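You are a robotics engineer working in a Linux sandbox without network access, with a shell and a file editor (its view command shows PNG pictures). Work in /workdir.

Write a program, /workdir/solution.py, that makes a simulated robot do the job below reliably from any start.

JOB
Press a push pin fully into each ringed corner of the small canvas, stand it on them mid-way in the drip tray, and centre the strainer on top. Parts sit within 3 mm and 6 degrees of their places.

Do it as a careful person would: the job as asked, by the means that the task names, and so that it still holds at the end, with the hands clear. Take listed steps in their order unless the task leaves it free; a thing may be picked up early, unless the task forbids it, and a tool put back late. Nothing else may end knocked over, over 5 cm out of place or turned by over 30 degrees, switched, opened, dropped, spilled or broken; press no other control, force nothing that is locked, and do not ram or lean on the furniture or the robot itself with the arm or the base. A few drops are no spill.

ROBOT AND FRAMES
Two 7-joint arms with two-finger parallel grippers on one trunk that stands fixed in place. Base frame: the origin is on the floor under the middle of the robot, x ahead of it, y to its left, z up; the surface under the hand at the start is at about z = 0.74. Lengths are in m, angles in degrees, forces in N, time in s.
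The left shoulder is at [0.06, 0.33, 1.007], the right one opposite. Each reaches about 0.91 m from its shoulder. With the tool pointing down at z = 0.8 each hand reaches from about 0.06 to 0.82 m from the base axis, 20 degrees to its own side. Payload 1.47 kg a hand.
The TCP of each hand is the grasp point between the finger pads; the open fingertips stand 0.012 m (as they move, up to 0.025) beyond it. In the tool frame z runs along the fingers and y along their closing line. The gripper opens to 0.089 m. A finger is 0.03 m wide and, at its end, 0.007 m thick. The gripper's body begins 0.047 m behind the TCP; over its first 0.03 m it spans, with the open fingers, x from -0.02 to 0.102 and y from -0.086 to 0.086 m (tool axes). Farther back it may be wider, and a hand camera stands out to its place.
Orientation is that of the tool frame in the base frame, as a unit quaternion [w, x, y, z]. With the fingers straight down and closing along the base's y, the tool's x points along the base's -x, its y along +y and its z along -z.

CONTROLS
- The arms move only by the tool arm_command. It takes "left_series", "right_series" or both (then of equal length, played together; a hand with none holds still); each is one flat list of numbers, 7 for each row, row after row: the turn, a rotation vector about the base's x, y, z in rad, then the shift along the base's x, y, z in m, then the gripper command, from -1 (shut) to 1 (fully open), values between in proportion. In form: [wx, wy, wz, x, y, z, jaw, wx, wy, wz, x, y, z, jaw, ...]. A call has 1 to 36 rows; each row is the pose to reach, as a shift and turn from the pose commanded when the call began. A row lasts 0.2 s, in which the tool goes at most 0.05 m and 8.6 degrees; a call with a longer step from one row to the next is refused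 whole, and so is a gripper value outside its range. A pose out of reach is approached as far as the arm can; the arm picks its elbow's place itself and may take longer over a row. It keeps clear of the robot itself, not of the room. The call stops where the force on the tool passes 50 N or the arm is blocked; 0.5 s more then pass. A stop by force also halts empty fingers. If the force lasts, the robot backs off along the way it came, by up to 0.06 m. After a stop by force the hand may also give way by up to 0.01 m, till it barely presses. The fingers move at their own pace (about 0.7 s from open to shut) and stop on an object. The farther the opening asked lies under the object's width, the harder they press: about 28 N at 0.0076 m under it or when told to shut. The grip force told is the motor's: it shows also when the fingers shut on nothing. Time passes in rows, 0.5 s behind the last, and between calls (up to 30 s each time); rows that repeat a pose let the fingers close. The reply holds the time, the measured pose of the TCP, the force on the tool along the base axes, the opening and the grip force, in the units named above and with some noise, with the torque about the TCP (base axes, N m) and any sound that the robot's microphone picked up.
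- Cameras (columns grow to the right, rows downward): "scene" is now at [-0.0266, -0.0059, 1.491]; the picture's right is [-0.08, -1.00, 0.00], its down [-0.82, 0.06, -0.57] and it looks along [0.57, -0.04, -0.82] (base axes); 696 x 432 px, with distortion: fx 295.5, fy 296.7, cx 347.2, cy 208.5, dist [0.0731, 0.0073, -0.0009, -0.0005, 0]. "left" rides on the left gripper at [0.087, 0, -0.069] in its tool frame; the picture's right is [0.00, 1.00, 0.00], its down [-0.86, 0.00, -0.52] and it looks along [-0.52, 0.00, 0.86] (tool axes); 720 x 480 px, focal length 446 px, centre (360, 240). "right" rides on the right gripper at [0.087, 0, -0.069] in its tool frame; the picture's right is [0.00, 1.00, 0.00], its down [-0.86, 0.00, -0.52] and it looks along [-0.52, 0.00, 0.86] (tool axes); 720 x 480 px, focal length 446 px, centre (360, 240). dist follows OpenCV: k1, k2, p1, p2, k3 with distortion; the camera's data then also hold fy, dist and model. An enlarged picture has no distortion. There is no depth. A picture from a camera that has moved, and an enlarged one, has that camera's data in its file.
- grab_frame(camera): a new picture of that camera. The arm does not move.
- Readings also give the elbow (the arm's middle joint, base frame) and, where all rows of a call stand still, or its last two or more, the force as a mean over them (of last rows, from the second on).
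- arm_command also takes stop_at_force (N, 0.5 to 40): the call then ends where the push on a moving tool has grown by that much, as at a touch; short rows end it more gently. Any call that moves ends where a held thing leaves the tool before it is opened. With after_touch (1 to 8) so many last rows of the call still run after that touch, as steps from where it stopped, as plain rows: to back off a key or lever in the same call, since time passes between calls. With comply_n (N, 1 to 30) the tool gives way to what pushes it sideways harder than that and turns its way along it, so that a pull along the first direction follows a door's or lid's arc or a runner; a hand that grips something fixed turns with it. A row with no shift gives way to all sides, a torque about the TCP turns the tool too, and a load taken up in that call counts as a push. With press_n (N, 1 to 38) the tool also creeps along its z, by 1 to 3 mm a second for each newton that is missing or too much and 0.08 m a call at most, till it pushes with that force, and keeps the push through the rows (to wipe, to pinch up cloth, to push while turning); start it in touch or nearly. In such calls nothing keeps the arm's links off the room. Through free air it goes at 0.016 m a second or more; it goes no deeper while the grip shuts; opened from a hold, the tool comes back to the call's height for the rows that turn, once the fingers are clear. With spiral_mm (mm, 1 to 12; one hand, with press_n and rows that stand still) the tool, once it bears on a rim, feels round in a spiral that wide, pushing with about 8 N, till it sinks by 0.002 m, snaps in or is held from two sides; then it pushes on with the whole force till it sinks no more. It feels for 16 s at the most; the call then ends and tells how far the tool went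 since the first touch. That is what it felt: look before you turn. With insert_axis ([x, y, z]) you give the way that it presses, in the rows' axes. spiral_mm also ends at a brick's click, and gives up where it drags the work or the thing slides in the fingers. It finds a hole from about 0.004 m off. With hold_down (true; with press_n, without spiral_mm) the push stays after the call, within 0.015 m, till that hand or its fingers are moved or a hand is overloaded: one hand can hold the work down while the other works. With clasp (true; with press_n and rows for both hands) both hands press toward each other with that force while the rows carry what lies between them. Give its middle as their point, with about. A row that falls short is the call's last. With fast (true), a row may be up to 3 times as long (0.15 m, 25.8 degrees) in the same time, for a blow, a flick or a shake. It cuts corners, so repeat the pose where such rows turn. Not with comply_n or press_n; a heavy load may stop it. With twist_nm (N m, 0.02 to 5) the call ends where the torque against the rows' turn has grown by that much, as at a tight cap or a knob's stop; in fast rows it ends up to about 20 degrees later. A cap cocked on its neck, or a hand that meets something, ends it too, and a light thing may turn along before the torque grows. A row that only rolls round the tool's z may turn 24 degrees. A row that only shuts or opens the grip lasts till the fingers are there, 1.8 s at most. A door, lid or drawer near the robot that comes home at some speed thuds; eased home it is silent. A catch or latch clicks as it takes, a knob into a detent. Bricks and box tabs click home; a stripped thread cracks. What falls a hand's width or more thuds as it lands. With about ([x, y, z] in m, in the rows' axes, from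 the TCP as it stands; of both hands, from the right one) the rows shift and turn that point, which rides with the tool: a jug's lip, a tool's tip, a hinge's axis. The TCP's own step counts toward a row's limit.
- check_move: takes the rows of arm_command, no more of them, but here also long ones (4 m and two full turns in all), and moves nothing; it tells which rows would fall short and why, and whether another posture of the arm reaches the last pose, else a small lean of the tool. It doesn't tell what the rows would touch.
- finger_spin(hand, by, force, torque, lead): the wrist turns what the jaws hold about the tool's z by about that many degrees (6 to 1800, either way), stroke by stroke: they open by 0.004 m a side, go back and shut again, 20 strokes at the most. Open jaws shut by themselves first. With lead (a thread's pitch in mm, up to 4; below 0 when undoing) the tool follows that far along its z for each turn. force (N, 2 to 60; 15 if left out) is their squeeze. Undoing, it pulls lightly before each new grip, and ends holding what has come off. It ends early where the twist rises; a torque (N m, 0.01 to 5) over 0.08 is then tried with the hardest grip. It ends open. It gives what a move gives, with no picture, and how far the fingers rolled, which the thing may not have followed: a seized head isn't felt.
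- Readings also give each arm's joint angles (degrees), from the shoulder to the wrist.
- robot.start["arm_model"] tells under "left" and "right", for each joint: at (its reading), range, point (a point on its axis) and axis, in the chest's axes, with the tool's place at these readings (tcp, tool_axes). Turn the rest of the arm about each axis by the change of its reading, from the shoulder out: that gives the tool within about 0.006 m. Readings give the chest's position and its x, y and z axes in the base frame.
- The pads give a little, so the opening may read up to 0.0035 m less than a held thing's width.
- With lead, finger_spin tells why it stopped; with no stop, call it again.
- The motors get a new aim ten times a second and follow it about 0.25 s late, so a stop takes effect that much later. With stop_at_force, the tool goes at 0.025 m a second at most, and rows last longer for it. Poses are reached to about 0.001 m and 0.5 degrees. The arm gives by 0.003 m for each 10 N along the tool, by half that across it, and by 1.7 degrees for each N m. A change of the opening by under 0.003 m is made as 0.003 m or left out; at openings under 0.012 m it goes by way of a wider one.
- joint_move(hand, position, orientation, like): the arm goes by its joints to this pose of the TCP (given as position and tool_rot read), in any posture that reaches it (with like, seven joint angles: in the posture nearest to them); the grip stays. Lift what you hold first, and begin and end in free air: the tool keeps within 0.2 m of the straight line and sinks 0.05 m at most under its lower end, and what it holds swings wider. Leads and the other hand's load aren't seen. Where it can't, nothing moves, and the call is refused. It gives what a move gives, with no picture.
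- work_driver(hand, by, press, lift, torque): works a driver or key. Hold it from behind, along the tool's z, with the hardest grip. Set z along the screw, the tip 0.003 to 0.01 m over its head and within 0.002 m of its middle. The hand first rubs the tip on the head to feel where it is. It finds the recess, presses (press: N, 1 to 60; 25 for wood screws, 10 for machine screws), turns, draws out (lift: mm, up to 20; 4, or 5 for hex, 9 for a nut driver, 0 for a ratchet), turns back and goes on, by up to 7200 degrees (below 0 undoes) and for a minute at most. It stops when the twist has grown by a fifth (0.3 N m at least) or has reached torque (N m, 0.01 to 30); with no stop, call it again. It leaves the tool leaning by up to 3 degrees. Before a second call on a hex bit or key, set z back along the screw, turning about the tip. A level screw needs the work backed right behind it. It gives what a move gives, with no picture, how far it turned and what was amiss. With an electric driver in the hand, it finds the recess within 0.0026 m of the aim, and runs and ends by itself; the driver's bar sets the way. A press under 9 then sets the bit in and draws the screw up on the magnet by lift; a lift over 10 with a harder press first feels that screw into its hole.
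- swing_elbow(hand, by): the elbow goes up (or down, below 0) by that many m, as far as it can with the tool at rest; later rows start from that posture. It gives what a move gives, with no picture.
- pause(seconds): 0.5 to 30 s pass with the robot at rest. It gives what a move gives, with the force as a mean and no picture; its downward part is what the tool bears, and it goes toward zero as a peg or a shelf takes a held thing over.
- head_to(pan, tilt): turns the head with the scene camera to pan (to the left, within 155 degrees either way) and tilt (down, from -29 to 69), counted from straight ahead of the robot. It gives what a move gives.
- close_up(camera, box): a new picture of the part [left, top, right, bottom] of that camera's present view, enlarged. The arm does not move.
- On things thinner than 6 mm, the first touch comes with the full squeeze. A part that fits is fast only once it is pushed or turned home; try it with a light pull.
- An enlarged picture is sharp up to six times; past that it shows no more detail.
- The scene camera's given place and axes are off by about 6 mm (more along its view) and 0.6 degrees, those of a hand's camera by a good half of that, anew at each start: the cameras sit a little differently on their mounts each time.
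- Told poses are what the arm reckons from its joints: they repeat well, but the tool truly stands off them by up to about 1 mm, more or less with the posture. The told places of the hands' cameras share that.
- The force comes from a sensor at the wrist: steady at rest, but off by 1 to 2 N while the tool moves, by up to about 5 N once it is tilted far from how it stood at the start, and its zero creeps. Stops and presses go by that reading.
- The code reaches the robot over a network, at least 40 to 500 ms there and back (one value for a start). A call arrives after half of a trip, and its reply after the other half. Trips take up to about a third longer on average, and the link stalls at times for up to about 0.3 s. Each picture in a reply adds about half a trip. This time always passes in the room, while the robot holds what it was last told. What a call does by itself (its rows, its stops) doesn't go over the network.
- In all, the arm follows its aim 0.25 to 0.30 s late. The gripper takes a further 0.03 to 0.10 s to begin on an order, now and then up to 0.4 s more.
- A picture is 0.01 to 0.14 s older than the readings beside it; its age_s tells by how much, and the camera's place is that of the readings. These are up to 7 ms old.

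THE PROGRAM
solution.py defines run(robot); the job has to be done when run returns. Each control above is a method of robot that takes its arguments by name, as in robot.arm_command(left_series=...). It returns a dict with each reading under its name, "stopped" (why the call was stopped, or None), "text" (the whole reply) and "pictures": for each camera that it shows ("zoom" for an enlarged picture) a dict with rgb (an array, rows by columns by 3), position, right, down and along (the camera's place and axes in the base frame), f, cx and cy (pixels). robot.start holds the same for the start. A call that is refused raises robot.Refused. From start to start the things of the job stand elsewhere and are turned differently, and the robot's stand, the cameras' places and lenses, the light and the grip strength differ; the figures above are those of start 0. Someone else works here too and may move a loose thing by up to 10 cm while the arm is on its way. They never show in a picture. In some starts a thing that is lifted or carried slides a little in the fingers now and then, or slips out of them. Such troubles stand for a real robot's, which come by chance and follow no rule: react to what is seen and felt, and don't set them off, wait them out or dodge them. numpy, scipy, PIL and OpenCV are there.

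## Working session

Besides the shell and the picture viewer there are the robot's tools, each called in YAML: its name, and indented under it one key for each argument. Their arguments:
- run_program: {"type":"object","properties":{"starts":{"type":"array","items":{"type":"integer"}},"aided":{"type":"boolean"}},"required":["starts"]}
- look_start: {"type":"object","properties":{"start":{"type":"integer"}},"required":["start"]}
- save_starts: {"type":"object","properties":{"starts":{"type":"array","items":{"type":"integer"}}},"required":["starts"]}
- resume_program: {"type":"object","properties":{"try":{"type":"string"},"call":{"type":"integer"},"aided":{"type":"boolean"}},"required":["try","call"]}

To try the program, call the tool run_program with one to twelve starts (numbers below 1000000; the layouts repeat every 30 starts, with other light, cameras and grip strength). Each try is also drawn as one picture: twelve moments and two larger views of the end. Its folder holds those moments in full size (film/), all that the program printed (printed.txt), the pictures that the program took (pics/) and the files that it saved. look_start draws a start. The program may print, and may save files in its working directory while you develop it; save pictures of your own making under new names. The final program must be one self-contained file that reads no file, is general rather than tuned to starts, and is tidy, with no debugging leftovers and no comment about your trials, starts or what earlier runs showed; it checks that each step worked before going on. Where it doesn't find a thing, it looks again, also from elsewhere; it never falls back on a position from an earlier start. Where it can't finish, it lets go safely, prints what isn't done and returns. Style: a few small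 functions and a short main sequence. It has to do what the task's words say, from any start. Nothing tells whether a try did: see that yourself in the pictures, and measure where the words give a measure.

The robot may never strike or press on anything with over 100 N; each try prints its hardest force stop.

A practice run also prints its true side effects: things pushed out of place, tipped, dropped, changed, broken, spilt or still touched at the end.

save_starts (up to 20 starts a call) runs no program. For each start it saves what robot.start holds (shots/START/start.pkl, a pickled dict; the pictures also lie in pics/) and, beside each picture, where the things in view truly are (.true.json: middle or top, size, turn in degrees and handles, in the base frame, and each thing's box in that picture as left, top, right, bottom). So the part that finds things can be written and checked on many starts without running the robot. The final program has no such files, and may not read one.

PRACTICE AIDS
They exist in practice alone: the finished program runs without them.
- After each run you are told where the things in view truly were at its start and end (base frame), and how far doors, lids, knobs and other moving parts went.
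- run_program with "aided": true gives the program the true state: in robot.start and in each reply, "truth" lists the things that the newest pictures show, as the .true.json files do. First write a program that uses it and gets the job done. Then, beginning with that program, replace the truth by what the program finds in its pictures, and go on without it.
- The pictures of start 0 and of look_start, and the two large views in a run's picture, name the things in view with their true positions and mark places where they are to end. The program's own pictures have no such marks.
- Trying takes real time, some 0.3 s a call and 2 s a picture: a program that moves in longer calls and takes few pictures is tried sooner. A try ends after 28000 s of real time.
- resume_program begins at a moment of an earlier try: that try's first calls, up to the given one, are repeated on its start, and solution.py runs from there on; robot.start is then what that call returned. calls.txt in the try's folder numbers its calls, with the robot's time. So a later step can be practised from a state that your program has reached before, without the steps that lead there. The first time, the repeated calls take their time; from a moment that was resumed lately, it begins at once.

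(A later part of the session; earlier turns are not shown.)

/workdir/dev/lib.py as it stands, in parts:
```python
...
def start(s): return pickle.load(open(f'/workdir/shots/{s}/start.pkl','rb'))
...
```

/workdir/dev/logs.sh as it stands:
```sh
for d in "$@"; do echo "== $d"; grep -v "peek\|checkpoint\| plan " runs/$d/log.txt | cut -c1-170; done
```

```bash
cd /workdir; cat src/30_vision.py src/35_pinvision.py; cat dev/t9.py dev/t12.py dev/ov2.py
```

```text
# ---------------------------------------------------------------- flat things

@dataclass
class Spot:
    """Where a thing stands: the middle of its top and its turn about the vertical."""
    place: np.ndarray
    yaw: float = 0.0

    def world(self, points):
        return self.place + np.asarray(points) @ turn(UP, self.yaw).T

    def local(self, points):
        return (points - self.place) @ turn(UP, self.yaw)


def ratio(rgb, a, b):
    return np.log((rgb[..., a] + 12) / (rgb[..., b] + 12))


def warmth(rgb):
    """High on wood and cork; low on fabric, metal and the tray."""
    return ratio(rgb, 0, 2)


def coldness(rgb):
    return -warmth(rgb)


def redness(rgb):
    return ratio(rgb, 0, 1)


def lightness(rgb):
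    return np.log(rgb[..., 0] + 12)


def whiteness(rgb):
    return np.log(rgb[..., 2] + 12)


def greenness(rgb):
    """Above zero on the pins, but not on lime or teal paint."""
    return np.minimum(ratio(rgb, 1, 0) - 0.3, ratio(rgb, 1, 2) - 0.17)


def canvas_pattern(u, v):
    far, near = np.maximum(abs(u), abs(v)), np.minimum(abs(u), abs(v))
    white = (far < OPENING_HALF) | ((far > 0.063) & (far < CANVAS_HALF) & (near < 0.05))
    return np.where(far < CANVAS_HALF + 0.008, white, np.nan)


def box_pattern(half_u, half_v, border, depth=1.0):
    def pattern(u, v):
        outside = np.maximum(abs(u) - half_u, abs(v) - half_v)
        return np.where((outside < border) & (outside > -depth), outside < 0, np.nan)
    return pattern


def disc_pattern(u, v):
    return np.where(np.hypot(u, v) < STRAINER_RADIUS + 0.014, np.hypot(u, v) < STRAINER_RADIUS, np.nan)


def bowl_pattern(u, v):
    radius = np.hypot(u, v)
    return np.where((radius < STRAINER_RADIUS) & (radius > 0.007), (radius > STRAINER_BOWL) | (radius < 0.017), np.nan)


def leaflet_pattern(u, v):
    return np.where((abs(u) < LEAFLET_HALF + 0.01) & (abs(v) < 0.022), (v > 0) & (abs(u) < LEAFLET_HALF), np.nan)


def top_view(views, middle, half, cell=0.002):
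    """The level of `middle` as seen from above, out of the steepest views; NaN where unseen."""
    steps = np.arange(-half, half + cell / 2, cell)
    points = middle + np.stack(np.meshgrid(steps, steps, [0.0]), -1)[:, :, 0]
    picture = np.full(points.shape, np.nan, np.float32)
    best = np.zeros(points.shape[:2])
    for view in views:
        colours = view.sample(view.past_fingers(), points)
        steep = unit(view.place - points)[..., 2] * np.isfinite(colours[..., 0])
        picture[steep > best] = colours[steep > best]
        best = np.maximum(best, steep)
    return picture, points


def search(views, feature, pattern, size, middle, half, yaws):
    """The spot within `half` of `middle` where the pattern fits best, and how well (up to 1)."""
    cell, cells = 0.002, int(size / 0.002)
    picture, points = top_view(views, middle, half + cells * cell, cell)
    seen = np.isfinite(picture[..., 0]).astype(np.float32)
    values = np.nan_to_num(feature(picture) - np.nanmedian(feature(picture)))
    steps = np.arange(-cells, cells + 1) * cell
    grid = np.stack(np.meshgrid(steps, steps, [0.0]), -1)[:, :, 0]
    best = None, 0.0
    for yaw in yaws:
        wanted = pattern(*np.moveaxis(grid @ turn(UP, yaw), -1, 0)[:2])
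        used, wanted = np.isfinite(wanted), np.nan_to_num(wanted)
        count, total, squares, inside, product = (
            cv2.matchTemplate(image, kernel.astype(np.float32), cv2.TM_CCORR) for image, kernel in
            ((seen, used), (values, used), (values ** 2, used), (seen, wanted), (values, wanted)))
        count = np.maximum(count, 1)
        spread = (squares - total ** 2 / count + count * 0.02 ** 2) * (inside - inside ** 2 / count)
        score = (product - total * inside / count) / np.sqrt(np.maximum(spread, 1e-3))
        score *= np.minimum(1, count / (0.8 * used.sum())) ** 2
        row, column = np.unravel_index(score.argmax(), score.shape)
        if score[row, column] > best[1]:
            best = Spot(points[row + cells, column + cells], yaw), float(score[row, column])
    return best


def box_edges(half_u, half_v, corner=0.006, facing=1):
    """Points along a rectangle's sides, short of the corners, and their normals."""
    points, normals = [], []
    for k, (out, along) in enumerate([(half_u, half_v), (half_v, half_u)] * 2):
        for s in np.linspace(corner - along, along - corner, 24):
            points.append(out * level(90 * k) + s * level(90 * k + 90))
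            normals.append(facing * level(90 * k))
    return np.array(points), np.array(normals)


def circle_edges(radius, facing=1):
    normals = level(np.arange(0, 360, 6.0))
    return radius * normals, facing * normals


def snap(view, feature, spot, edges, reach=0.005):
    """Moves an outline onto edges where the feature falls along the normals.

    Returns the spot and the share of the outline that lies on such an edge.
    """
    local, local_normals = edges
    blur = max(0.6, 0.0003 * view.focal / np.linalg.norm(spot.place - view.place))
    image = cv2.GaussianBlur(feature(view.past_fingers()), None, blur)
    for span in (reach, 0.002):
        points, normals = spot.world(local), local_normals @ turn(UP, spot.yaw).T
        steps = np.linspace(-span, span, 81)
        profiles = view.sample(image, points[:, None] + steps[:, None] * normals[:, None])
        slopes = np.nan_to_num(-ndimage.gaussian_filter1d(profiles, 0.0003 / (span / 40), order=1))
        peak = slopes.max(1, keepdims=True)
        weights = np.maximum(slopes - 0.7 * peak, 0) + 1e-12
        offsets = weights @ steps / weights.sum(1)
        found = peak[:, 0] > max(0.25 * np.percentile(peak, 75), 0.6 * span / 40 / 0.02)
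        if found.sum() < 8:
            return spot, 0.0
        arms = points - spot.place
        design = np.column_stack([normals[:, :2], np.cross(arms, normals)[:, 2], (arms * normals).sum(1)])[found]
        fit = least_squares(lambda x: np.r_[(design @ x - offsets[found]) * 1e3, x * [20, 20, 5, 20]], np.zeros(4),
                            loss="soft_l1", f_scale=0.2)
        spot = Spot(spot.place + [*fit.x[:2], 0], spot.yaw + np.degrees(fit.x[2]))
        local = local * (1 + np.clip(fit.x[3], -0.04, 0.04))
    return spot, np.sum(np.abs(fit.fun[:-4]) < 0.6) / len(local)


@dataclass
class Shape:
    """How a flat thing is recognised."""
    name: str
    height: float
    feature: object
    pattern: object
    size: float
    yaws: object
    edges: tuple
    least_score: float = 0.6
    least_share: float = 0.45

    def find(self, views, near, half):
        spot, score = search(views, self.feature, self.pattern, self.size,
                             at_height(near, TABLE + self.height), half, self.yaws)
        if score < self.least_score:
            return None
        spot, share = max((snap(view, self.feature, spot, self.edges) for view in views), key=lambda fit: fit[1])
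        return spot if share >= self.least_share else None


CANVAS = Shape("canvas", CANVAS_THICK, coldness, canvas_pattern, 0.12, range(0, 90, 3),
               box_edges(0.063, 0.063, 0.018, -1))
CANVAS_FRONT = Shape("standing canvas", FRONT - TABLE, whiteness, box_pattern(CANVAS_HALF, CANVAS_HALF, 0.012, 0.04), 0.125,
                     range(0, 90, 3), box_edges(CANVAS_HALF, CANVAS_HALF))
TRAY = Shape("drip tray", TRAY_HEIGHT - 0.001, coldness, box_pattern(TRAY_HALF, TRAY_HALF, 0.016, 0.025), 0.17,
             range(0, 90, 3), box_edges(TRAY_HALF, TRAY_HALF, 0.018))
CORK = Shape("cork block", CORK_HEIGHT, redness, box_pattern(*CORK_HALF, 0.012), 0.096, range(0, 180, 3),
             box_edges(*CORK_HALF), 0.5, 0.0)
STRAINER = Shape("strainer", STRAINER_RIM, coldness, disc_pattern, 0.042, [0], circle_edges(STRAINER_RADIUS))
STRAINER_ON_TOP = Shape("strainer", FRONT - TABLE + STRAINER_RIM, lightness, bowl_pattern, 0.032, [0],
                        circle_edges(STRAINER_BOWL, -1), 0.45)
LEAFLET = Shape("leaflet", 0.0, coldness, leaflet_pattern, 0.222, range(-70, 26, 2),
                (np.outer(np.linspace(-0.19, 0.19, 60), level(0)), np.tile(level(-90), (60, 1))), 0.6, 0.3)


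def ring_places(canvas):
    return canvas.world(RING_OFFSET * CORNERS)


def find_ring(view, near, reach=0.003):
    """The middle of the ring at about this place, or None."""
    outer, inner = circle_edges(0.006, -1), circle_edges(0.0045)
    spot, share = snap(view, lightness, Spot(near), outer, reach)
    if share > 0.6:
        again, share = snap(view, lightness, spot, inner, 0.0012)
        if share > 0.6:
            return (spot.place + again.place) / 2
    return None


def camera_correction(sightings, canvas):
    """The camera's offset on its mount, from [(picture, ring number, pixel)], and the misfit in px."""
    def misfit(x):
        rings = ring_places(Spot(canvas.place + x[6:9], canvas.yaw + np.degrees(x[9])))
        views = {id(picture): View(dict(picture, rgb=np.zeros(0)), x[:6]) for picture, _, _ in sightings}
        errors = [views[id(picture)].pixel(rings[k]) - pixel for picture, k, pixel in sightings]
        return np.r_[np.ravel(errors), x[:3] / 0.01, x[3:6] / 0.012, x[8] / 0.001]
    fit = least_squares(misfit, np.zeros(10), x_scale=0.001)
    return fit.x[:6], np.sqrt(np.mean(fit.fun[:-7] ** 2))


# ---------------------------------------------------------------- seeing pins

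@dataclass(eq=False)
class Pin:
    """A pin's pose: the root of its needle and the way that the needle points."""
    root: np.ndarray
    axis: np.ndarray

    @classmethod
    def around(cls, middle, axis):
        return cls(middle + axis * PIN_LENGTH / 2, axis)

    @property
    def middle(self):
        return self.at(-PIN_LENGTH / 2)

    def at(self, along):
        return self.root + along * self.axis

    def in_tool(self, place, axes):
        return Pin((self.root - place) @ axes, self.axis @ axes)

    def in_world(self, place, axes):
        return Pin(place + axes @ self.root, axes @ self.axis)

    def rims(self, count=32):
        """For each of the pin's parts, points on its two rims."""
        circle = level(np.arange(count) * 360 / count) @ square_to(self.axis).T
        return [np.vstack([self.at(a) + radius * circle, self.at(b) + radius * circle])
                for a, b, radius in PIN_PARTS]


def green_places(views, middle, half):
    """The middles of the pin-sized green patches on the table."""
    picture, points = top_view(views, at_height(middle, TABLE + 0.01), half, 0.001)
    density = cv2.GaussianBlur((greenness(picture) > 0).astype(np.float32), None, 5.0)
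    places = []
    for row, column in np.argwhere((density == ndimage.maximum_filter(density, 13)) & (density > 0.25)):
        if all(np.linalg.norm(points[row, column] - place) > 0.012 for place in places):
            places.append(points[row, column])
    return places


class Silhouette:
    """What is green in a view near a place: its outline, and each pixel's depth inside it in mm."""

    def __init__(self, view, near, reach=0.021):
        self.view = view
        self.scale = view.focal / np.linalg.norm(near - view.place) / 1e3
        rgb = cv2.GaussianBlur(view.rgb, None, 1.2)
        core = cv2.morphologyEx((greenness(rgb) > 0).astype(np.uint8), cv2.MORPH_OPEN, np.ones((3, 3)))
        tint = 0.68 * ratio(rgb, 1, 0) + 0.32 * ratio(rgb, 1, 2)
        gap = self.distances(1 - core)
        around = np.r_[tint[(gap > 2.5) & (gap < 6)], 0]
        green = ((gap < 2.2) & (tint > np.median(around) + 0.085) | (core > 0)).astype(np.uint8)
        green = cv2.morphologyEx(green, cv2.MORPH_OPEN, np.ones((3, 3)))
        green = cv2.morphologyEx(green, cv2.MORPH_CLOSE, np.ones((7, 7)))
        lines = [line for line in cv2.findContours(green, cv2.RETR_EXTERNAL, cv2.CHAIN_APPROX_NONE)[0]
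                 if cv2.contourArea(line) > 12 * self.scale ** 2]
        green = cv2.drawContours(0 * green, lines, -1, 1, cv2.FILLED)
        self.depth = self.distances(green) - self.distances(1 - green)
        pixels = np.vstack([line[:, 0] for line in lines] + [np.zeros((0, 2), int)])
        pixels = pixels[(pixels > 1).all(1) & (pixels < np.array(green.shape[::-1]) - 2).all(1)]
        pixels = pixels[np.linalg.norm(pixels - view.pixel(near), axis=1) < 1e3 * reach * self.scale]
        self.stride = max(1, round(0.5 * self.scale))
        self.outline = pixels[::self.stride].astype(float)

    def distances(self, mask):
        return np.minimum(cv2.distanceTransform(mask, cv2.DIST_L2, 3) / self.scale, 50)

    def depth_at(self, points):
        pixels = np.clip(np.rint(self.view.pixel(points)).astype(int), 0, np.array(self.depth.shape[::-1]) - 1)
        return self.depth[pixels[..., 1], pixels[..., 0]]

    def misfit(self, pin):
        """How far the outline's pixels lie outside of this pin's silhouette, in mm."""
        gaps = []
        for rims in pin.rims():
            hull = self.view.pixel(rims)
            hull = hull[cv2.convexHull(hull.astype(np.float32), returnPoints=False)[:, 0]]
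            normals = unit((np.roll(hull, -1, 0) - hull) @ [[0, -1], [1, 0]])
            gaps.append((self.outline @ normals.T - (hull * normals).sum(1)).max(1))
        return np.min(gaps, 0) / self.scale

    def support(self, pin):
        """About the share of the pin's contour that the outline follows."""
        hull = cv2.convexHull(self.view.pixel(np.vstack(pin.rims())).astype(np.float32))
        return np.exp(-(self.misfit(pin) / 0.4) ** 2).sum() * self.stride / cv2.arcLength(hull, True)


def support(silhouettes, pin):
    return np.mean([silhouette.support(pin) for silhouette in silhouettes])


def refine_pin(silhouettes, pin, shifts=np.eye(3), spins=None, tolerances=(0.8, 0.2)):
    """Shifts and turns a pin, in the given directions only, till it fits the silhouettes."""
    spins = square_to(pin.axis).T[:2] if spins is None else spins

    def moved(x):
        axis = Rotation.from_rotvec(x[len(shifts):] @ spins / 10).apply(pin.axis)
        return Pin.around(pin.middle + x[:len(shifts)] @ shifts / 1e3, axis)

    def misfit(x):
        return np.concatenate([silhouette.misfit(moved(x - 10)) for silhouette in silhouettes] + [(x - 10) / 20])

    x = np.full(len(shifts) + len(spins), 10.0)
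    for tolerance in tolerances:
        x = least_squares(misfit, x, loss="cauchy", f_scale=tolerance, diff_step=1e-3, max_nfev=20, ftol=1e-3).x
    return moved(x - 10)


def needle_evidence(view, pin):
    """Above zero if the picture shows a needle where this pose has one, below zero if it shows none."""
    sight = unit(view.place - pin.root)
    side = unit(np.cross(pin.axis, sight) + 1e-9)
    along = np.linspace(0.002, NEEDLE - 0.001, 12)
    if pin.axis @ sight < 0:
        along = along[along * np.tan(np.radians(angle(pin.axis, -sight))) > 0.0085]
    if len(along) == 0:
        return 0.0
    across = np.array([-0.0021, -0.0004, 0.0, 0.0004, 0.0021])
    colours = np.log(view.sample(view.rgb, pin.at(along[:, None, None]) + across[:, None] * side) + 12)
    tones = np.dstack([colours[..., 0] - colours[..., 2], colours[..., 0] - colours[..., 1], colours[..., 1] / 3])
    contrast = np.linalg.norm(tones[:, 1:4, None] - tones[:, None, ::4], axis=-1).min(2).max(1)
    return np.nansum(np.clip(contrast / 0.08 - 1, -1, 1)) / 12


def pin_guesses(silhouettes, middles):
    """The few most unlike poses, with one of these middles, that lie wholly on green."""
    axes = [unit(level(yaw) + rise * UP) for rise, step in ((0, 12), (0.35, 18), (0.8, 24), (2, 36))
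            for yaw in range(0, 360 if rise else 180, step)] + [UP]
    shapes = np.array([np.vstack(Pin.around(np.zeros(3), axis).rims(8)[::2]) for axis in axes])
    spill = sum(np.clip(-silhouette.depth_at(middles[:, None, None] + shapes), 0, 3).mean(2)
                for silhouette in silhouettes)
    guesses = []
    for flat in np.argsort(spill, axis=None)[:300]:
        guess = Pin.around(middles[flat // len(axes)], axes[flat % len(axes)])
        if len(guesses) < 5 and all(np.linalg.norm(guess.middle - known.middle) > 0.006
                                    or abs(guess.axis @ known.axis) < 0.87 for known in guesses):
            guesses.append(guess)
    return guesses


def find_pins(views, near):
    """The pins around this place, out of two views from different sides."""
    silhouettes = [Silhouette(view, near, 0.045) for view in views]
    middles = at_height(near, TABLE) + grid((-0.03, 0.03), (-0.03, 0.03), (0.007, 0.037), step=0.002)
    middles = middles[np.min([silhouette.depth_at(middles) for silhouette in silhouettes], 0) > 3.6]
    pins = []
    while len(middles) and len(pins) < 4:
        guesses = pin_guesses(silhouettes, middles[::len(middles) // 400 + 1])
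        best = max((refine_pin(silhouettes, guess) for guess in guesses), key=lambda pin: support(silhouettes, pin))
        ends = [refine_pin(silhouettes, Pin.around(best.middle, sign * best.axis), tolerances=[0.2]) for sign in (1, -1)]
        best = max(ends, key=lambda pin: support(silhouettes, pin)
                   + 0.15 * np.mean([needle_evidence(view, pin) for view in views]))
        if min(silhouette.support(best) for silhouette in silhouettes) < 0.25 or support(silhouettes, best) < 0.35:
            break
        pins.append(best)
        middles = middles[np.linalg.norm(middles - best.middle, axis=1) > 0.0135]
        for silhouette in silhouettes:
            silhouette.outline = silhouette.outline[silhouette.misfit(best) > 0.6]
    return pins
exec(open('/workdir/dev/lib.py').read())
import time,sys
def note(*a,**k): pass
def truth_room(s):
    th={}
    for c in ['scene','left','right']:
        for t in json.load(open(f'/workdir/shots/{s}/pics/000_{c}.true.json'))['things']: th[t['name']]=t
    def sp(n,z):
        t=th.get(n); return t and Spot(at_height(t['centre'],TABLE+z),t['yaw'])
    r=Room(sp('small white canvas',CANVAS_THICK),sp('drip tray',.013),sp('pouring strainer',.02),sp('cork block',.02))
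    if r.tray is None: r.tray=Spot(at_height(r.cork.world([.22,-.045,0]),.753),r.cork.yaw)
    t=th.get('canvas leaflet')
    if t: r.leaflet=Spot(Spot(at_height(t['centre'],TABLE),t['yaw']).world([0,-.1,0]),t['yaw'])
    return r
class Fake:
    def __init__(s,st): s.start=st
def fake_worker(s):
    w=Worker(Fake(start(s))); w.room=truth_room(s)
    for h in HANDS: w.told[h+'_joint angles']=w.arms[h].solve(*PARKING[h])
    return w
if __name__=='__main__':
  print(start(0)['arm_model']['right']['range'])
  for s in range(30):
    w=fake_worker(s); t=time.time()
    try:
        g,spin,holds,m=plan_turning(w)
    except Trouble as e: print(s,e); continue
    c=w.room.canvas; w.room.canvas=None
    way=next(lowering_ways(w,[other(g)],[holds[other(g)][1][1,0]]))
    p=lowering(w.room.tray.place,*way[1:])[-1]
    print(s,g,wrap(c.yaw+spin),m[0],way,w.arms[way[0]].solve(*p[:2]).round(),w.arms[way[0]].solve(*holding(m,holds[way[0]])).round(),w.arms[g].solve(*holding(m,holds[g])).round(),round(time.time()-t,1))
exec(open('/workdir/dev/lib.py').read())
import re
def dataset(runs):
    D=[]
    for r in runs:
        try: corr=pickle.load(open(f'{r}/ready.pkl','rb'))[1]
        except: continue
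        pics=[(f,json.load(open(f[:-4]+'.json'))) for f in sorted(glob.glob(f'{r}/pics/*_zoom.png'))]
        pics=[f for f,j in pics if abs(j['f']/start(0)['pictures']['left']['f']-3)<.3]
        k=0; last=None
        for l in open(f'{r}/log.txt'):
            m=re.match(r'\[(\d+) .*held (\w+) Pin\(\[(.*?)\],\[(.*?)\]\) ([\d.]+) err \[(.*?)\] dtilt (.*)',l)
            if not m or m[1]==last: continue
            last=m[1]; A=lambda s: np.array(s.split(),float)
            held=Pin(A(m[3])/1e3,unit(A(m[4])))
            n=1 if held.axis[2]>.8 else 2
            fs=pics[k:k+n]; k+=n
            p=loadpic(fs[0]); t=np.radians(CAMERA_TILT)
            cam=np.column_stack([p['right'],p['down'],p['along']])
            al=np.array([-np.sin(t),0,np.cos(t)]); y=np.array([0,1.,0])
            if n==1: D.append((fs[0],m[2],corr[m[2]],held,float(m[5]),A(m[6])/1e3,float(m[7])))
    return D
if __name__=='__main__':
    D=dataset(sorted(glob.glob('/workdir/runs/021*')))
    print(len(D)); p=loadpic(D[0][0]); print({k:v for k,v in p.items() if k!='rgb'})
import pickle,json,numpy as np,cv2
ab={'cork block':'cork','drip tray':'tray','large push pin':'pin','pouring strainer':'str','small white canvas':'cv','canvas leaflet':'leaf'}
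for s in range(0,30):
    th={}
    for c in ['scene','left','right']:
        for t in json.load(open(f'shots/{s}/pics/000_{c}.true.json'))['things']:
            th[(t['name'],tuple(t['centre']))]=t
    print(s,' '.join(f"{ab[t['name']]}({t['centre'][0]:.2f},{t['centre'][1]:.2f}|{t['yaw']:.0f}"+(f"|T{t['tilt']}" if t['tilt'] not in(0,92) or ('pin' in t['name'] and t['tilt']==0) else '')+")" for k,t in sorted(th.items()) if t['name'] in ab))
```

```bash
cd /workdir; python3 dev/ov2.py; ls runs | tail -30; cat dev/lib.py; sh dev/logs.sh $(ls runs | grep '^021' ) | grep -A12 "== .*_\(2\|8\|10\|12\)$" | head -80
```

```text
0 cork(0.55,0.15|-45) tray(0.68,-0.04|-45) pin(0.51,0.11|-121) pin(0.61,-0.10|-146) pin(0.64,0.18|140) pin(0.69,0.06|120) str(0.66,-0.30|119) cv(0.42,0.02|-154)
1 leaf(0.52,0.46|-2) cork(0.39,0.20|0) tray(0.60,0.15|0) pin(0.50,0.03|148) pin(0.52,0.01|30) pin(0.56,0.11|-173) pin(0.59,0.17|134) str(0.70,0.00|-7) cv(0.37,0.04|-179)
2 leaf(0.64,0.34|-11) cork(0.48,0.10|0) tray(0.70,0.05|0) pin(0.58,0.12|-31) pin(0.59,0.07|163) pin(0.63,0.01|116) pin(0.69,-0.04|98) str(0.78,-0.12|-131) cv(0.48,-0.09|-15)
3 leaf(0.56,0.37|-5) cork(0.39,0.15|0) tray(0.60,0.10|0) pin(0.38,0.21|56) pin(0.46,0.20|-29) pin(0.56,0.06|-89) pin(0.57,-0.09|123) str(0.64,-0.06|-102) cv(0.38,-0.01|90)
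4 leaf(0.81,0.23|-49) cork(0.55,0.15|-45) tray(0.68,-0.04|-45) pin(0.48,0.07|14) pin(0.58,0.24|63) pin(0.65,0.02|61) pin(0.65,-0.13|4) str(0.54,-0.13|174) cv(0.41,0.01|142)
5 leaf(0.57,0.36|-5) cork(0.43,0.15|0) tray(0.66,0.10|0) pin(0.52,-0.11|178) pin(0.57,-0.14|-47) pin(0.58,0.13|-166) pin(0.63,0.13|-176) str(0.71,-0.07|9) cv(0.41,0.00|-105)
6 leaf(0.83,0.14|-58) cork(0.55,0.08|-45) tray(0.68,-0.11|-45) pin(0.47,0.11|97) pin(0.59,-0.13|-49) pin(0.63,-0.06|-76) pin(0.65,0.08|-152) str(0.57,-0.27|-107) cv(0.43,-0.04|-123)
7 leaf(0.60,0.41|5) cork(0.48,0.15|0) tray(0.70,0.10|0) pin(0.56,0.03|-43) pin(0.66,0.14|108) pin(0.67,-0.14|100) pin(0.67,0.07|109) str(0.64,-0.07|-174) cv(0.48,-0.03|2)
8 leaf(0.55,0.35|-7) cork(0.39,0.10|0) tray(0.60,0.05|0) pin(0.45,-0.01|98|T180) pin(0.48,0.14|-161) pin(0.57,-0.17|-17) pin(0.59,0.03|-44) str(0.69,-0.13|60) cv(0.36,-0.08|-94)
9 leaf(0.62,0.36|-3) cork(0.48,0.15|0) tray(0.70,0.10|0) pin(0.62,-0.04|16) pin(0.62,0.13|25) pin(0.67,0.04|-127) pin(0.69,0.15|90) str(0.74,-0.06|166) cv(0.50,-0.02|3)
10 leaf(0.55,0.32|1) cork(0.39,0.10|0) tray(0.60,0.05|0) pin(0.47,0.04|-70) pin(0.55,0.08|83) pin(0.56,-0.07|122) pin(0.65,-0.07|-117) str(0.69,-0.15|-138) cv(0.39,-0.09|108)
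11 leaf(0.49,0.38|2) cork(0.34,0.15|0) tray(0.56,0.10|0) pin(0.30,0.25|-102) pin(0.42,-0.13|-115) pin(0.43,0.04|179) pin(0.46,-0.04|176) str(0.66,-0.07|155) cv(0.31,0.02|96)
12 leaf(0.55,0.31|1) cork(0.43,0.10|0) tray(0.66,0.05|0) pin(0.33,0.18|-136) pin(0.52,0.06|-105) pin(0.59,0.13|-87) pin(0.65,0.10|145) str(0.65,-0.14|50) cv(0.41,-0.02|-1)
13 leaf(0.52,0.32|-2) cork(0.39,0.10|0) tray(0.60,0.05|0) pin(0.41,-0.15|106) pin(0.45,0.17|126) pin(0.48,0.15|-146) pin(0.53,0.12|-178) str(0.65,-0.14|-173) cv(0.40,-0.05|-2)
14 leaf(0.82,0.16|-42) cork(0.55,0.08|-45) tray(0.68,-0.11|-45) pin(0.44,0.10|-120) pin(0.51,0.18|-86) pin(0.55,0.03|-171) pin(0.61,0.15|68) str(0.54,-0.21|71) cv(0.41,-0.06|29)
15 leaf(0.81,0.22|-53) cork(0.55,0.15|-45) tray(0.68,-0.04|-45) pin(0.50,-0.18|166) pin(0.52,0.23|-92) pin(0.65,0.04|-159) pin(0.71,0.05|100) str(0.64,-0.27|52) cv(0.44,0.06|141)
16 leaf(0.55,0.41|-5) cork(0.43,0.15|0) tray(0.66,0.10|0) pin(0.36,0.22|28) pin(0.52,0.19|-18) pin(0.60,0.05|-45) pin(0.64,0.02|-180) str(0.60,-0.08|24) cv(0.43,-0.03|-165)
17 leaf(0.58,0.38|-2) cork(0.43,0.15|0) tray(0.66,0.10|0) pin(0.46,0.20|46) pin(0.51,0.11|-12|T180) pin(0.57,0.12|-90|T59) pin(0.67,0.02|169) str(0.65,-0.08|110) cv(0.44,0.00|1)
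18 leaf(0.50,0.35|1) cork(0.39,0.10|0) tray(0.60,0.05|0) pin(0.48,0.16|-50) pin(0.48,-0.09|-87) pin(0.53,0.13|94) pin(0.59,-0.03|-70) str(0.62,-0.15|-8) cv(0.37,-0.05|137)
19 leaf(0.64,0.40|1) cork(0.48,0.15|0) pin(0.45,0.25|129) pin(0.57,0.10|87) pin(0.60,-0.10|34) pin(0.61,0.02|-79|T4) str(0.71,-0.06|-119) cv(0.48,-0.04|11)
20 cork(0.55,0.08|-45) tray(0.68,-0.11|-45) pin(0.50,-0.09|160) pin(0.54,-0.15|-167) pin(0.58,0.22|156) pin(0.60,0.16|-176) str(0.55,-0.21|151) cv(0.43,-0.03|136)
21 leaf(0.84,0.18|-50) cork(0.55,0.15|-45) tray(0.68,-0.04|-45) pin(0.52,0.25|10) pin(0.62,0.17|26) pin(0.63,0.03|-138) pin(0.64,-0.07|-79) str(0.51,-0.12|175) cv(0.42,0.03|-109)
22 leaf(0.57,0.38|9) cork(0.39,0.15|0) tray(0.60,0.10|0) pin(0.30,0.21|-52) pin(0.36,0.09|-175) pin(0.51,-0.03|-129) pin(0.59,-0.09|-178) str(0.65,-0.07|-116) cv(0.38,-0.02|75)
23 leaf(0.63,0.32|1) cork(0.48,0.10|0) tray(0.70,0.05|0) pin(0.41,0.17|-4) pin(0.43,0.17|-61) pin(0.50,-0.17|49) pin(0.62,-0.08|-65) str(0.84,-0.12|140) cv(0.47,-0.05|-8)
24 leaf(0.81,0.17|-37) cork(0.55,0.08|-45) tray(0.68,-0.11|-45) pin(0.58,0.14|-82) pin(0.65,-0.02|154) pin(0.69,-0.06|172) pin(0.71,0.06|-147) str(0.48,-0.17|-4) cv(0.41,-0.04|-49)
25 leaf(0.51,0.37|11) cork(0.39,0.15|0) tray(0.60,0.10|0) pin(0.29,0.06|53) pin(0.53,0.06|50) pin(0.54,-0.07|-30) pin(0.55,0.17|-171) str(0.57,-0.12|-24) cv(0.39,-0.02|-96)
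26 leaf(0.57,0.39|-3) cork(0.39,0.15|0) tray(0.60,0.10|0) pin(0.37,0.09|-92) pin(0.48,0.16|90) pin(0.52,-0.09|61) pin(0.56,0.08|105) str(0.67,-0.09|-30) cv(0.36,-0.02|87)
27 cork(0.55,0.08|-45) tray(0.68,-0.11|-45) pin(0.37,0.05|-54) pin(0.62,0.01|153) pin(0.64,-0.06|151) pin(0.66,-0.10|166) str(0.57,-0.26|176) cv(0.47,-0.01|-139)
28 leaf(0.66,0.39|-5) cork(0.48,0.15|0) tray(0.70,0.10|0) pin(0.45,0.25|-160) pin(0.46,0.20|-112) pin(0.59,0.04|-156) pin(0.62,0.08|19) str(0.65,-0.08|113) cv(0.46,-0.01|-93)
29 cork(0.62,0.08|-45) pin(0.58,0.02|-98) pin(0.73,-0.11|50) pin(0.74,0.11|126) pin(0.76,-0.01|61) str(0.66,-0.28|-30) cv(0.48,-0.04|22)
008_start0
009_start0
010_start0
010_start11
010_start17
010_start19
010_start2
010_start23
011_start9
012_start9
013_start9
014_start9
015_start9
016_start9
017_start9
018_start9
019_start9
020_start9
021_start0
021_start1
021_start10
021_start11
021_start12
021_start2
021_start3
021_start4
021_start5
021_start6
021_start7
021_start8
import glob,pickle,json
for _f in sorted(glob.glob('/workdir/src/*.py')): exec(compile(open(_f).read(),_f,'exec'))
np.set_printoptions(precision=4,suppress=True,linewidth=170)
def start(s): return pickle.load(open(f'/workdir/shots/{s}/start.pkl','rb'))
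def loadpic(f):
    p=json.load(open(f[:-4]+'.json')); p={k:np.array(v) if isinstance(v,list) else v for k,v in p.items()}
    p['rgb']=cv2.imread(f)[...,::-1].copy(); return p
def data(run):
    meta,T=pickle.load(open(f'/workdir/runs/{run}/data.pkl','rb'))
    for k,(h,p,at) in meta.items(): p['rgb']=cv2.imdecode(p['rgb'],1)
    return meta,T
def mont(ims,cols,sc=.5,out='/workdir/dev/m.png',names=None):
    o=[]
    for k,i in enumerate(ims):
        i=np.nan_to_num(i)
        if i.ndim==2: i=np.dstack([i]*3)
        i=cv2.resize(np.clip(i,0,255).astype(np.uint8),None,fx=sc,fy=sc,interpolation=cv2.INTER_AREA)
        if names: cv2.putText(i,str(names[k]),(3,14),0,.45,(255,0,0),1)
        o.append(i)
    H=max(i.shape[0] for i in o);W=max(i.shape[1] for i in o)
    o=[np.pad(i,((0,H-i.shape[0]),(0,W-i.shape[1]),(0,0))) for i in o]
    while len(o)%cols:o.append(o[0]*0)
    cv2.imwrite(out,np.vstack([np.hstack(o[i:i+cols]) for i in range(0,len(o),cols)])[...,::-1])
```

```bash
cd /workdir; python3 -c "
import pickle,numpy as np
s=pickle.load(open('shots/0/start.pkl','rb'))
m=s['arm_model']['left']
for k,v in m.items(): print(k,np.round(v,3).tolist())
print(s.keys())
for n in range(30):
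    s=pickle.load(open(f'shots/{n}/start.pkl','rb'))
    print(n,s['left_position'],s['left_elbow'],s['left_joint angles'],s['right_position'],s['right_joint angles'],s['chest position'])
"; cat shots/2/pics/000_scene.true.json | head -c 1500
```

```text
at [75.8, -33.89, -55.27, 129.76, -28.57, 73.28, -145.5]
range [[-175.0, 175.0], [-116.0, 118.0], [-175.0, 175.0], [-3.0, 181.0], [-175.0, 175.0], [-95.0, 178.0], [-175.0, 175.0]]
point [[0.06, 0.33, 0.0], [0.06, 0.33, 0.0], [0.02, 0.488, 0.243], [0.068, 0.475, 0.26], [0.375, 0.308, 0.227], [0.375, 0.308, 0.227], [0.438, 0.265, 0.13]]
axis [[0.0, 0.0, -1.0], [0.969, 0.245, 0.0], [0.137, -0.541, -0.83], [0.385, 0.801, -0.458], [-0.789, 0.543, 0.287], [0.567, 0.824, -0.0], [-0.001, 0.001, 1.0]]
{"time_s": 0.0, "things": [{"name": "small white canvas", "centre": [0.476, -0.091, 0.748], "size": [0.15, 0.15, 0.017], "yaw": -15.0, "tilt": 0, "foot_top_z": [0.74, 0.757], "box": [343, 208, 409, 267]}, {"name": "pouring strainer", "centre": [0.778, -0.115, 0.757], "size": [0.054, 0.053, 0.034], "yaw": -131.0, "tilt": 0, "foot_top_z": [0.74, 0.774], "box": [368, 149, 386, 164]}, {"name": "large push pin", "centre": [0.632, 0.011, 0.751], "size": [0.015, 0.015, 0.029], "yaw": 116.0, "tilt": 92, "foot_top_z": [0.741, 0.762], "box": [335, 188, 342, 197]}, {"name": "large push pin", "centre": [0.589, 0.067, 0.747], "size": [0.015, 0.015, 0.029], "yaw": 163.0, "tilt": 92, "foot_top_z": [0.736, 0.758], "box": [314, 201, 324, 208]}, {"name": "large push pin", "centre": [0.579, 0.115, 0.747], "size": [0.015, 0.015, 0.029], "yaw": -31.0, "tilt": 92, "foot_top_z": [0.738, 0.757], "box": [298, 204, 308, 210]}, {"name": "large push pin", "centre": [0.685, -0.041, 0.751], "size": [0.015, 0.015, 0.029], "yaw": 98.0, "tilt": 92, "foot_top_z": [0.74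, 0.762], "box": [352, 174, 358, 182]}, {"name": "canvas leaflet", "centre": [0.636, 0.345, 0.873], "size": [0.42, 0.193, 0.265], "yaw": -11.0, "tilt": 0, "foot_top_z": [0.74, 1.005], "box": [110, 76, 276, 263]}, {"name": "cork block", "centre": [0.485, 0.097, 0.75], "size": [0.15, 0.044, 0.02], "yaw": 0.0, "tilt": 0, "foot_top_z": [0.74, 0.76], "box": [296, 210, 316, 262]}, {"name": "drip tray", "centre": [0.705, 0.052, 0.747], "size": [0.21, 0Traceback (most recent call last):
  File "<string>", line 5, in <module>
    for k,v in m.items(): print(k,np.round(v,3).tolist())
                                  ~~~~~~~~^^^^^
    return _wrapfunc(a, 'round', decimals=decimals, out=out)
    return _wrapit(obj, method, *args, **kwds)
    result = getattr(arr, method)(*args, **kwds)
numpy._core._exceptions._UFuncOutputCastingError: Cannot cast ufunc 'multiply' output from dtype('float64') to dtype('bool') with casting rule 'same_kind'
```

```bash
cd /workdir; python3 -c "
import pickle,numpy as np
for n in range(30):
    s=pickle.load(open(f'shots/{n}/start.pkl','rb'))
    print(n,s['left_position'],s['left_elbow'][1],s['left_joint angles'],s['right_position'],s['right_joint angles'])
print(s['arm_model']['left'].keys())
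"; sh dev/logs.sh 021_start2 021_start8 021_start10 021_start12 021_start6 | cut -c1-200 | tail -70; ls runs/021_start2 runs/021_start2/film
```

```text
0 [0.4381, 0.265, 0.9872] 0.4751 [75.8, -33.9, -55.3, 129.8, -28.6, 73.3, -145.5] [0.4476, -0.1159, 1.0126] [34.9, -6.5, -5.6, 116.6, -0.7, 70.0, -150.5]
1 [0.4589, 0.2726, 0.9727] 0.4109 [62.9, -20.5, -49.6, 129.0, -17.0, 65.6, -157.6] [0.446, -0.1229, 1.0083] [42.1, -7.5, -13.1, 118.1, -1.8, 69.3, -150.3]
2 [0.4768, 0.2401, 0.9744] 0.3419 [32.1, -8.8, -18.9, 124.7, -3.2, 63.7, -165.2] [0.4285, -0.175, 1.0801] [83.6, -25.8, -48.3, 113.5, -19.1, 84.5, -139.8]
3 [0.4544, 0.2814, 0.9788] 0.4093 [57.3, -20.9, -45.1, 129.4, -16.0, 66.4, -159.4] [0.453, -0.0908, 1.0471] [26.5, -3.8, 4.6, 108.0, 0.3, 75.8, -149.1]
4 [0.468, 0.2573, 1.0082] 0.4942 [91.9, -38.7, -64.8, 120.5, -35.0, 80.4, -140.3] [0.4231, -0.1861, 1.0137] [66.1, -22.0, -38.5, 126.0, -14.2, 72.1, -146.0]
5 [0.4325, 0.1649, 1.0603] 0.368 [51.5, -15.4, -24.0, 116.1, -6.4, 78.2, -150.4] [0.4282, -0.1749, 1.0683] [65.6, -19.8, -35.8, 116.0, -11.6, 80.4, -146.6]
6 [0.44, 0.1434, 0.9998] 0.346 [47.0, -10.6, -19.5, 122.2, -3.8, 67.8, -150.7] [0.4163, -0.2025, 1.0646] [91.0, -38.6, -51.7, 118.7, -29.4, 87.9, -132.5]
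7 [0.4408, 0.1406, 1.0206] 0.3462 [47.3, -10.6, -19.1, 118.8, -3.8, 71.5, -150.4] [0.4548, -0.2414, 1.0566] [89.6, -35.8, -58.2, 115.5, -29.9, 86.0, -140.7]
8 [0.5589, 0.1697, 0.9768] 0.3099 [3.5, 10.4, 15.6, 103.0, -3.0, 67.1, -160.0] [0.4093, -0.2167, 1.0251] [78.2, -35.3, -47.4, 127.5, -25.7, 79.3, -138.3]
9 [0.4055, 0.225, 1.0822] 0.4029 [46.7, -25.3, -23.3, 120.1, -9.8, 83.4, -153.2] [0.4949, -0.2063, 0.9902] [102.5, -25.4, -76.0, 116.5, -26.0, 71.9, -143.5]
10 [0.4223, 0.1897, 1.0073] 0.3659 [38.4, -17.6, -15.3, 127.6, -4.9, 69.5, -154.4] [0.4055, -0.2224, 1.031] [78.0, -36.9, -46.8, 127.3, -26.4, 81.0, -137.9]
11 [0.4334, 0.1621, 1.0358] 0.353 [39.6, -13.9, -13.7, 119.7, -3.4, 73.8, -152.8] [0.419, -0.1963, 1.0685] [92.0, -37.5, -52.2, 117.4, -28.8, 88.0, -132.6]
12 [0.4157, 0.2054, 1.045] 0.3559 [25.3, -20.1, -5.1, 124.1, -1.8, 75.8, -159.0] [0.3786, -0.0991, 1.0727] [49.8, -17.0, -11.8, 116.6, -3.5, 80.1, -140.9]
13 [0.4252, 0.1829, 1.053] 0.364 [39.1, -17.2, -14.7, 119.8, -4.4, 76.9, -154.0] [0.6293, -0.211, 0.9818] [-25.5, 29.0, 48.9, 85.8, -22.3, 75.3, -154.4]
14 [0.4825, 0.1706, 0.9836] 0.32 [25.3, -4.0, -4.5, 118.6, -0.4, 65.4, -159.0] [0.4231, -0.1871, 1.0409] [65.8, -22.4, -37.3, 121.9, -13.8, 76.7, -146.1]
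15 [0.4359, 0.1562, 1.0374] 0.3601 [49.8, -13.7, -22.3, 118.5, -5.4, 74.2, -150.4] [0.4157, -0.2042, 1.0315] [65.4, -26.1, -38.0, 125.6, -16.2, 76.0, -145.7]
16 [0.384, 0.2581, 1.0834] 0.419 [42.6, -31.3, -22.1, 124.3, -11.3, 85.2, -155.5] [0.4497, -0.1113, 0.98] [27.5, -4.8, 1.8, 120.1, 0.1, 64.6, -150.8]
17 [0.4449, 0.2836, 1.015] 0.353 [19.4, -17.7, -11.1, 126.7, -3.6, 70.7, -170.0] [0.4027, -0.5375, 1.0716] [-33.1, -15.2, 1.6, 115.5, 0.4, 79.7, 148.4]
18 [0.4064, 0.2215, 1.0757] 0.363 [25.6, -22.6, -6.6, 121.1, -2.5, 81.3, -160.0] [0.4209, -0.1927, 1.0724] [81.5, -29.6, -46.9, 117.0, -21.2, 84.5, -139.2]
19 [0.4065, 0.2209, 1.0653] 0.374 [31.5, -22.9, -11.4, 122.8, -4.4, 79.9, -158.2] [0.4108, -0.2125, 1.0546] [88.9, -40.8, -50.8, 121.7, -30.5, 87.4, -132.5]
20 [0.4384, 0.1488, 1.0267] 0.353 [48.6, -12.3, -20.9, 119.1, -4.5, 72.4, -150.5] [0.4118, -0.2112, 1.0795] [90.0, -39.8, -49.9, 117.3, -29.3, 90.8, -132.8]
21 [0.4393, 0.1458, 0.9994] 0.348 [47.3, -11.0, -20.0, 122.6, -4.0, 67.8, -150.8] [0.4861, -0.2281, 0.9903] [97.2, -29.8, -71.6, 119.0, -29.5, 73.6, -142.7]
22 [0.4592, 0.2726, 1.0161] 0.3978 [54.2, -19.4, -40.4, 123.4, -13.0, 72.0, -160.4] [0.4573, -0.0723, 1.0246] [27.1, -1.0, 5.8, 108.6, 0.1, 72.4, -147.1]
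23 [0.3975, 0.2374, 1.0742] 0.3639 [22.4, -25.1, -5.6, 123.4, -2.4, 81.6, -162.2] [0.4514, -0.1002, 1.0326] [30.4, -4.8, 0.0, 111.5, 0.1, 73.4, -149.6]
24 [0.4486, 0.1146, 0.9933] 0.321 [34.1, -5.9, -4.9, 119.1, -0.6, 66.6, -150.6] [0.5442, -0.2955, 0.9991] [110.6, -51.8, -77.6, 105.5, -50.1, 89.8, -139.6]
25 [0.4777, 0.2398, 0.9859] 0.3551 [45.1, -10.2, -31.0, 123.2, -5.7, 65.6, -162.8] [0.4701, -0.1857, 1.0415] [97.9, -26.5, -65.2, 112.9, -24.3, 79.9, -140.3]
26 [0.3962, 0.2407, 1.045] 0.419 [46.9, -28.9, -25.4, 128.4, -12.3, 78.4, -153.0] [0.4221, -0.1901, 1.0323] [65.8, -23.0, -37.7, 123.6, -14.3, 75.4, -146.0]
27 [0.4295, 0.1726, 1.0569] 0.408 [73.4, -21.5, -42.1, 117.4, -14.5, 79.3, -143.9] [0.4548, -0.2454, 1.0407] [89.5, -37.1, -59.2, 118.0, -31.4, 84.1, -140.2]
28 [0.4128, 0.2091, 1.0287] 0.3651 [29.6, -20.9, -9.1, 127.3, -3.4, 73.2, -157.9] [0.3718, -0.1231, 1.0788] [56.9, -21.5, -18.9, 118.6, -6.9, 82.0, -139.8]
29 [0.4341, 0.1607, 1.0271] 0.3629 [50.4, -14.4, -23.4, 120.7, -5.9, 72.6, -150.5] [0.4165, -0.2016, 1.0492] [65.4, -25.6, -37.2, 122.5, -15.4, 78.8, -145.9]
dict_keys(['at', 'range', 'point', 'axis', 'slides', 'tcp', 'tool_axes'])
== 021_start2
[13 23s r23] STOP stopped (left hand): the arm was blocked; the commanded pose is now the measured one
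[14 26s r25] STOP stopped in row 2 (left hand): the arm was blocked (forearm on something outside); the commanded pose is now the measured one
[14 26s r25] TROUBLE the left hand did not get to its place (stopped in row 2 (left hand): the arm was blocked (forearm on something outside); the commanded pose is now t
== 021_start8
[13 22s r20] STOP stopped (left hand): the arm was blocked; the commanded pose is now the measured one
[14 24s r22] STOP stopped in row 2 (left hand): the arm was blocked; the commanded pose is now the measured one
[14 24s r22] TROUBLE the left hand did not get to its place (stopped in row 2 (left hand): the arm was blocked; the commanded pose is now the measured one)
== 021_start10
[3 4s r4] STOP stopped (left hand): the arm was blocked; the commanded pose is now the measured one
[4 6s r6] STOP stopped (left hand): the arm was blocked (forearm on something outside); the commanded pose is now the measured one
[14 25s r26] STOP stopped (left hand): the arm was blocked (forearm on something outside); the commanded pose is now the measured one
[15 26s r27] STOP stopped in row 1 (left hand): the arm was blocked (forearm on something outside); the commanded pose is now the measured one
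[15 26s r27] TROUBLE the left hand did not get to its place (stopped in row 1 (left hand): the arm was blocked (forearm on something outside); the commanded pose is now t
== 021_start12
[13 24s r23] STOP stopped (left hand): the arm was blocked; the commanded pose is now the measured one
[17 36s r46] STOP stopped (left hand): the arm was blocked (forearm on something outside); the commanded pose is now the measured one
[44 90s r107] STOP stopped (left hand): the arm was blocked; the commanded pose is now the measured one
[45 93s r109] STOP stopped in row 2 (left hand): the arm was blocked; the commanded pose is now the measured one
[45 93s r109] TROUBLE the left hand did not get to its place (stopped in row 2 (left hand): the arm was blocked; the commanded pose is now the measured one)
== 021_start6
[42 74s r105] loose [[0.651, 0.087, 0.75], [0.627, -0.063, 0.75], [0.47, 0.114, 0.75], [0.583, -0.136, 0.75]]
[46 86s r116] grasp left collar 15.8 Pin([655.1  78.3 747.5],[ 0.48 -0.88  0.03]) 0
[66 114s r152] held left Pin([ 9.   0.  16.9],[-1.    0.    0.01]) 0.5 err [0.7 0.3 0.8] dtilt -0.8
[78 131s r177] held right Pin([-1.8 -0.  35. ],[-0.02  0.    1.  ]) 0.5 err [-0.6 -2.6 -1.3] dtilt -2.0
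[101 155s r206] snapped True [-0.2  0.2 -0.2]
[104 159s r211] top [-0.476  -0.1801 -0.4   ]
[109 165s r218] grasp right collar 15.8 Pin([637.8 -60.  751.5],[0.96 0.29 0.03]) 0
[125 184s r242] held right Pin([-6.3  0.  17.7],[ 1.    0.   -0.01]) 0.44 err [-0.3  0.1  1. ] dtilt 0.0
[136 200s r265] held left Pin([-0.1 -0.  36. ],[-0.02  0.    1.  ]) 0.59 err [-0.2 -0.5  0.6] dtilt -0.1
[160 225s r300] snapped True [-0.2  0.6  0.3]
[163 229s r305] top [-0.0621 -0.8077 -0.3   ]
[168 236s r316] grasp left collar 15.8 Pin([460.  112.3 747.5],[-0.99 -0.14  0.03]) 0
[188 262s r349] held left Pin([-7.5 -0.  17.7],[ 1.    0.   -0.01]) 0.45 err [ 0.  -0.9  0.2] dtilt 0.4
[198 278s r371] held right Pin([-2.1 -0.  35.6],[-0.01 -0.    1.  ]) 0.57 err [-0.2 -1.   0.8] dtilt -1.5
[220 301s r408] snapped True [ 0.2  0.5 -0.1]
[223 305s r411] top [ 0.4358  0.7194 -0.4   ]
[228 311s r421] grasp right collar 15.8 Pin([ 591.1 -129.1  751.5],[0.76 0.65 0.03]) 0
[242 330s r446] held right Pin([-7.2 -0.  17.8],[ 1. -0. -0.]) 0.39 err [0.2 0.4 0.8] dtilt -0.9
[242 330s r448] held right Pin([-7.2 -0.  17.8],[ 1. -0. -0.]) 0.39 err [0.2 0.4 0.8] dtilt -0.9
[252 347s r471] held left Pin([ 0.7 -0.  36.8],[0. 0. 1.]) 0.57 err [ 0.8 -0.2 -0.1] dtilt -1.7
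[275 371s r510] snapped True [ 0.1 -0.4  0.5]
[278 376s r514] top [ 0.6731 -0.2333 -0.2   ]
[283 383s r522] canvas Spot([432.1 -40.1],57.4) Spot([438.6 -38.7],57.1)
[302 408s r568] lower right 225.09095890178557 39 -1.0
[307 417s r586] touch [-0.1003 -0.0833 -0.2467] [-0.4  1.2 -1.7] [([0.699, -0.088, 0.809], 141, -135.0)]
[314 431s r603] standing Spot([ 678.8 -106.6],44.9) Spot([ 676.2 -109. ],45.1) [([0.68, -0.106, 0.773], 180, -135.0)] [([0.677, -0.109, 0.747], 0, -45.0)]
[314 431s r603] nudge 2 [-3.5326  0.2168] 0.0 [0. 0. 0. 0.]
[324 446s r620] standing Spot([ 676.2 -109.2],44.8) Spot([ 676.  -109.1],45.2) [([0.677, -0.109, 0.773], 180, -135.0)] [([0.677, -0.109, 0.747], 0, -45.0)]
[327 450s r624] strainer Spot([ 572.6 -274.6],-0.0) Spot([ 571.5 -274.9],-0.0) 0.85 [([0.573, -0.274, 0.757], 0, -107.0)]
[333 456s r631] TROUBLE the right hand doesn't hold the strainer
runs/021_start2:
calls.txt
film
film.png
log.txt
pics
printed.txt
solution.py

runs/021_start2/film:
00_0s.png
01_0s.png
02_5s.png
03_5s.png
04_13s.png
05_13s.png
06_20s.png
07_20s.png
08_26s.png
09_26s.png
10_26s.png
11_26s.png
```

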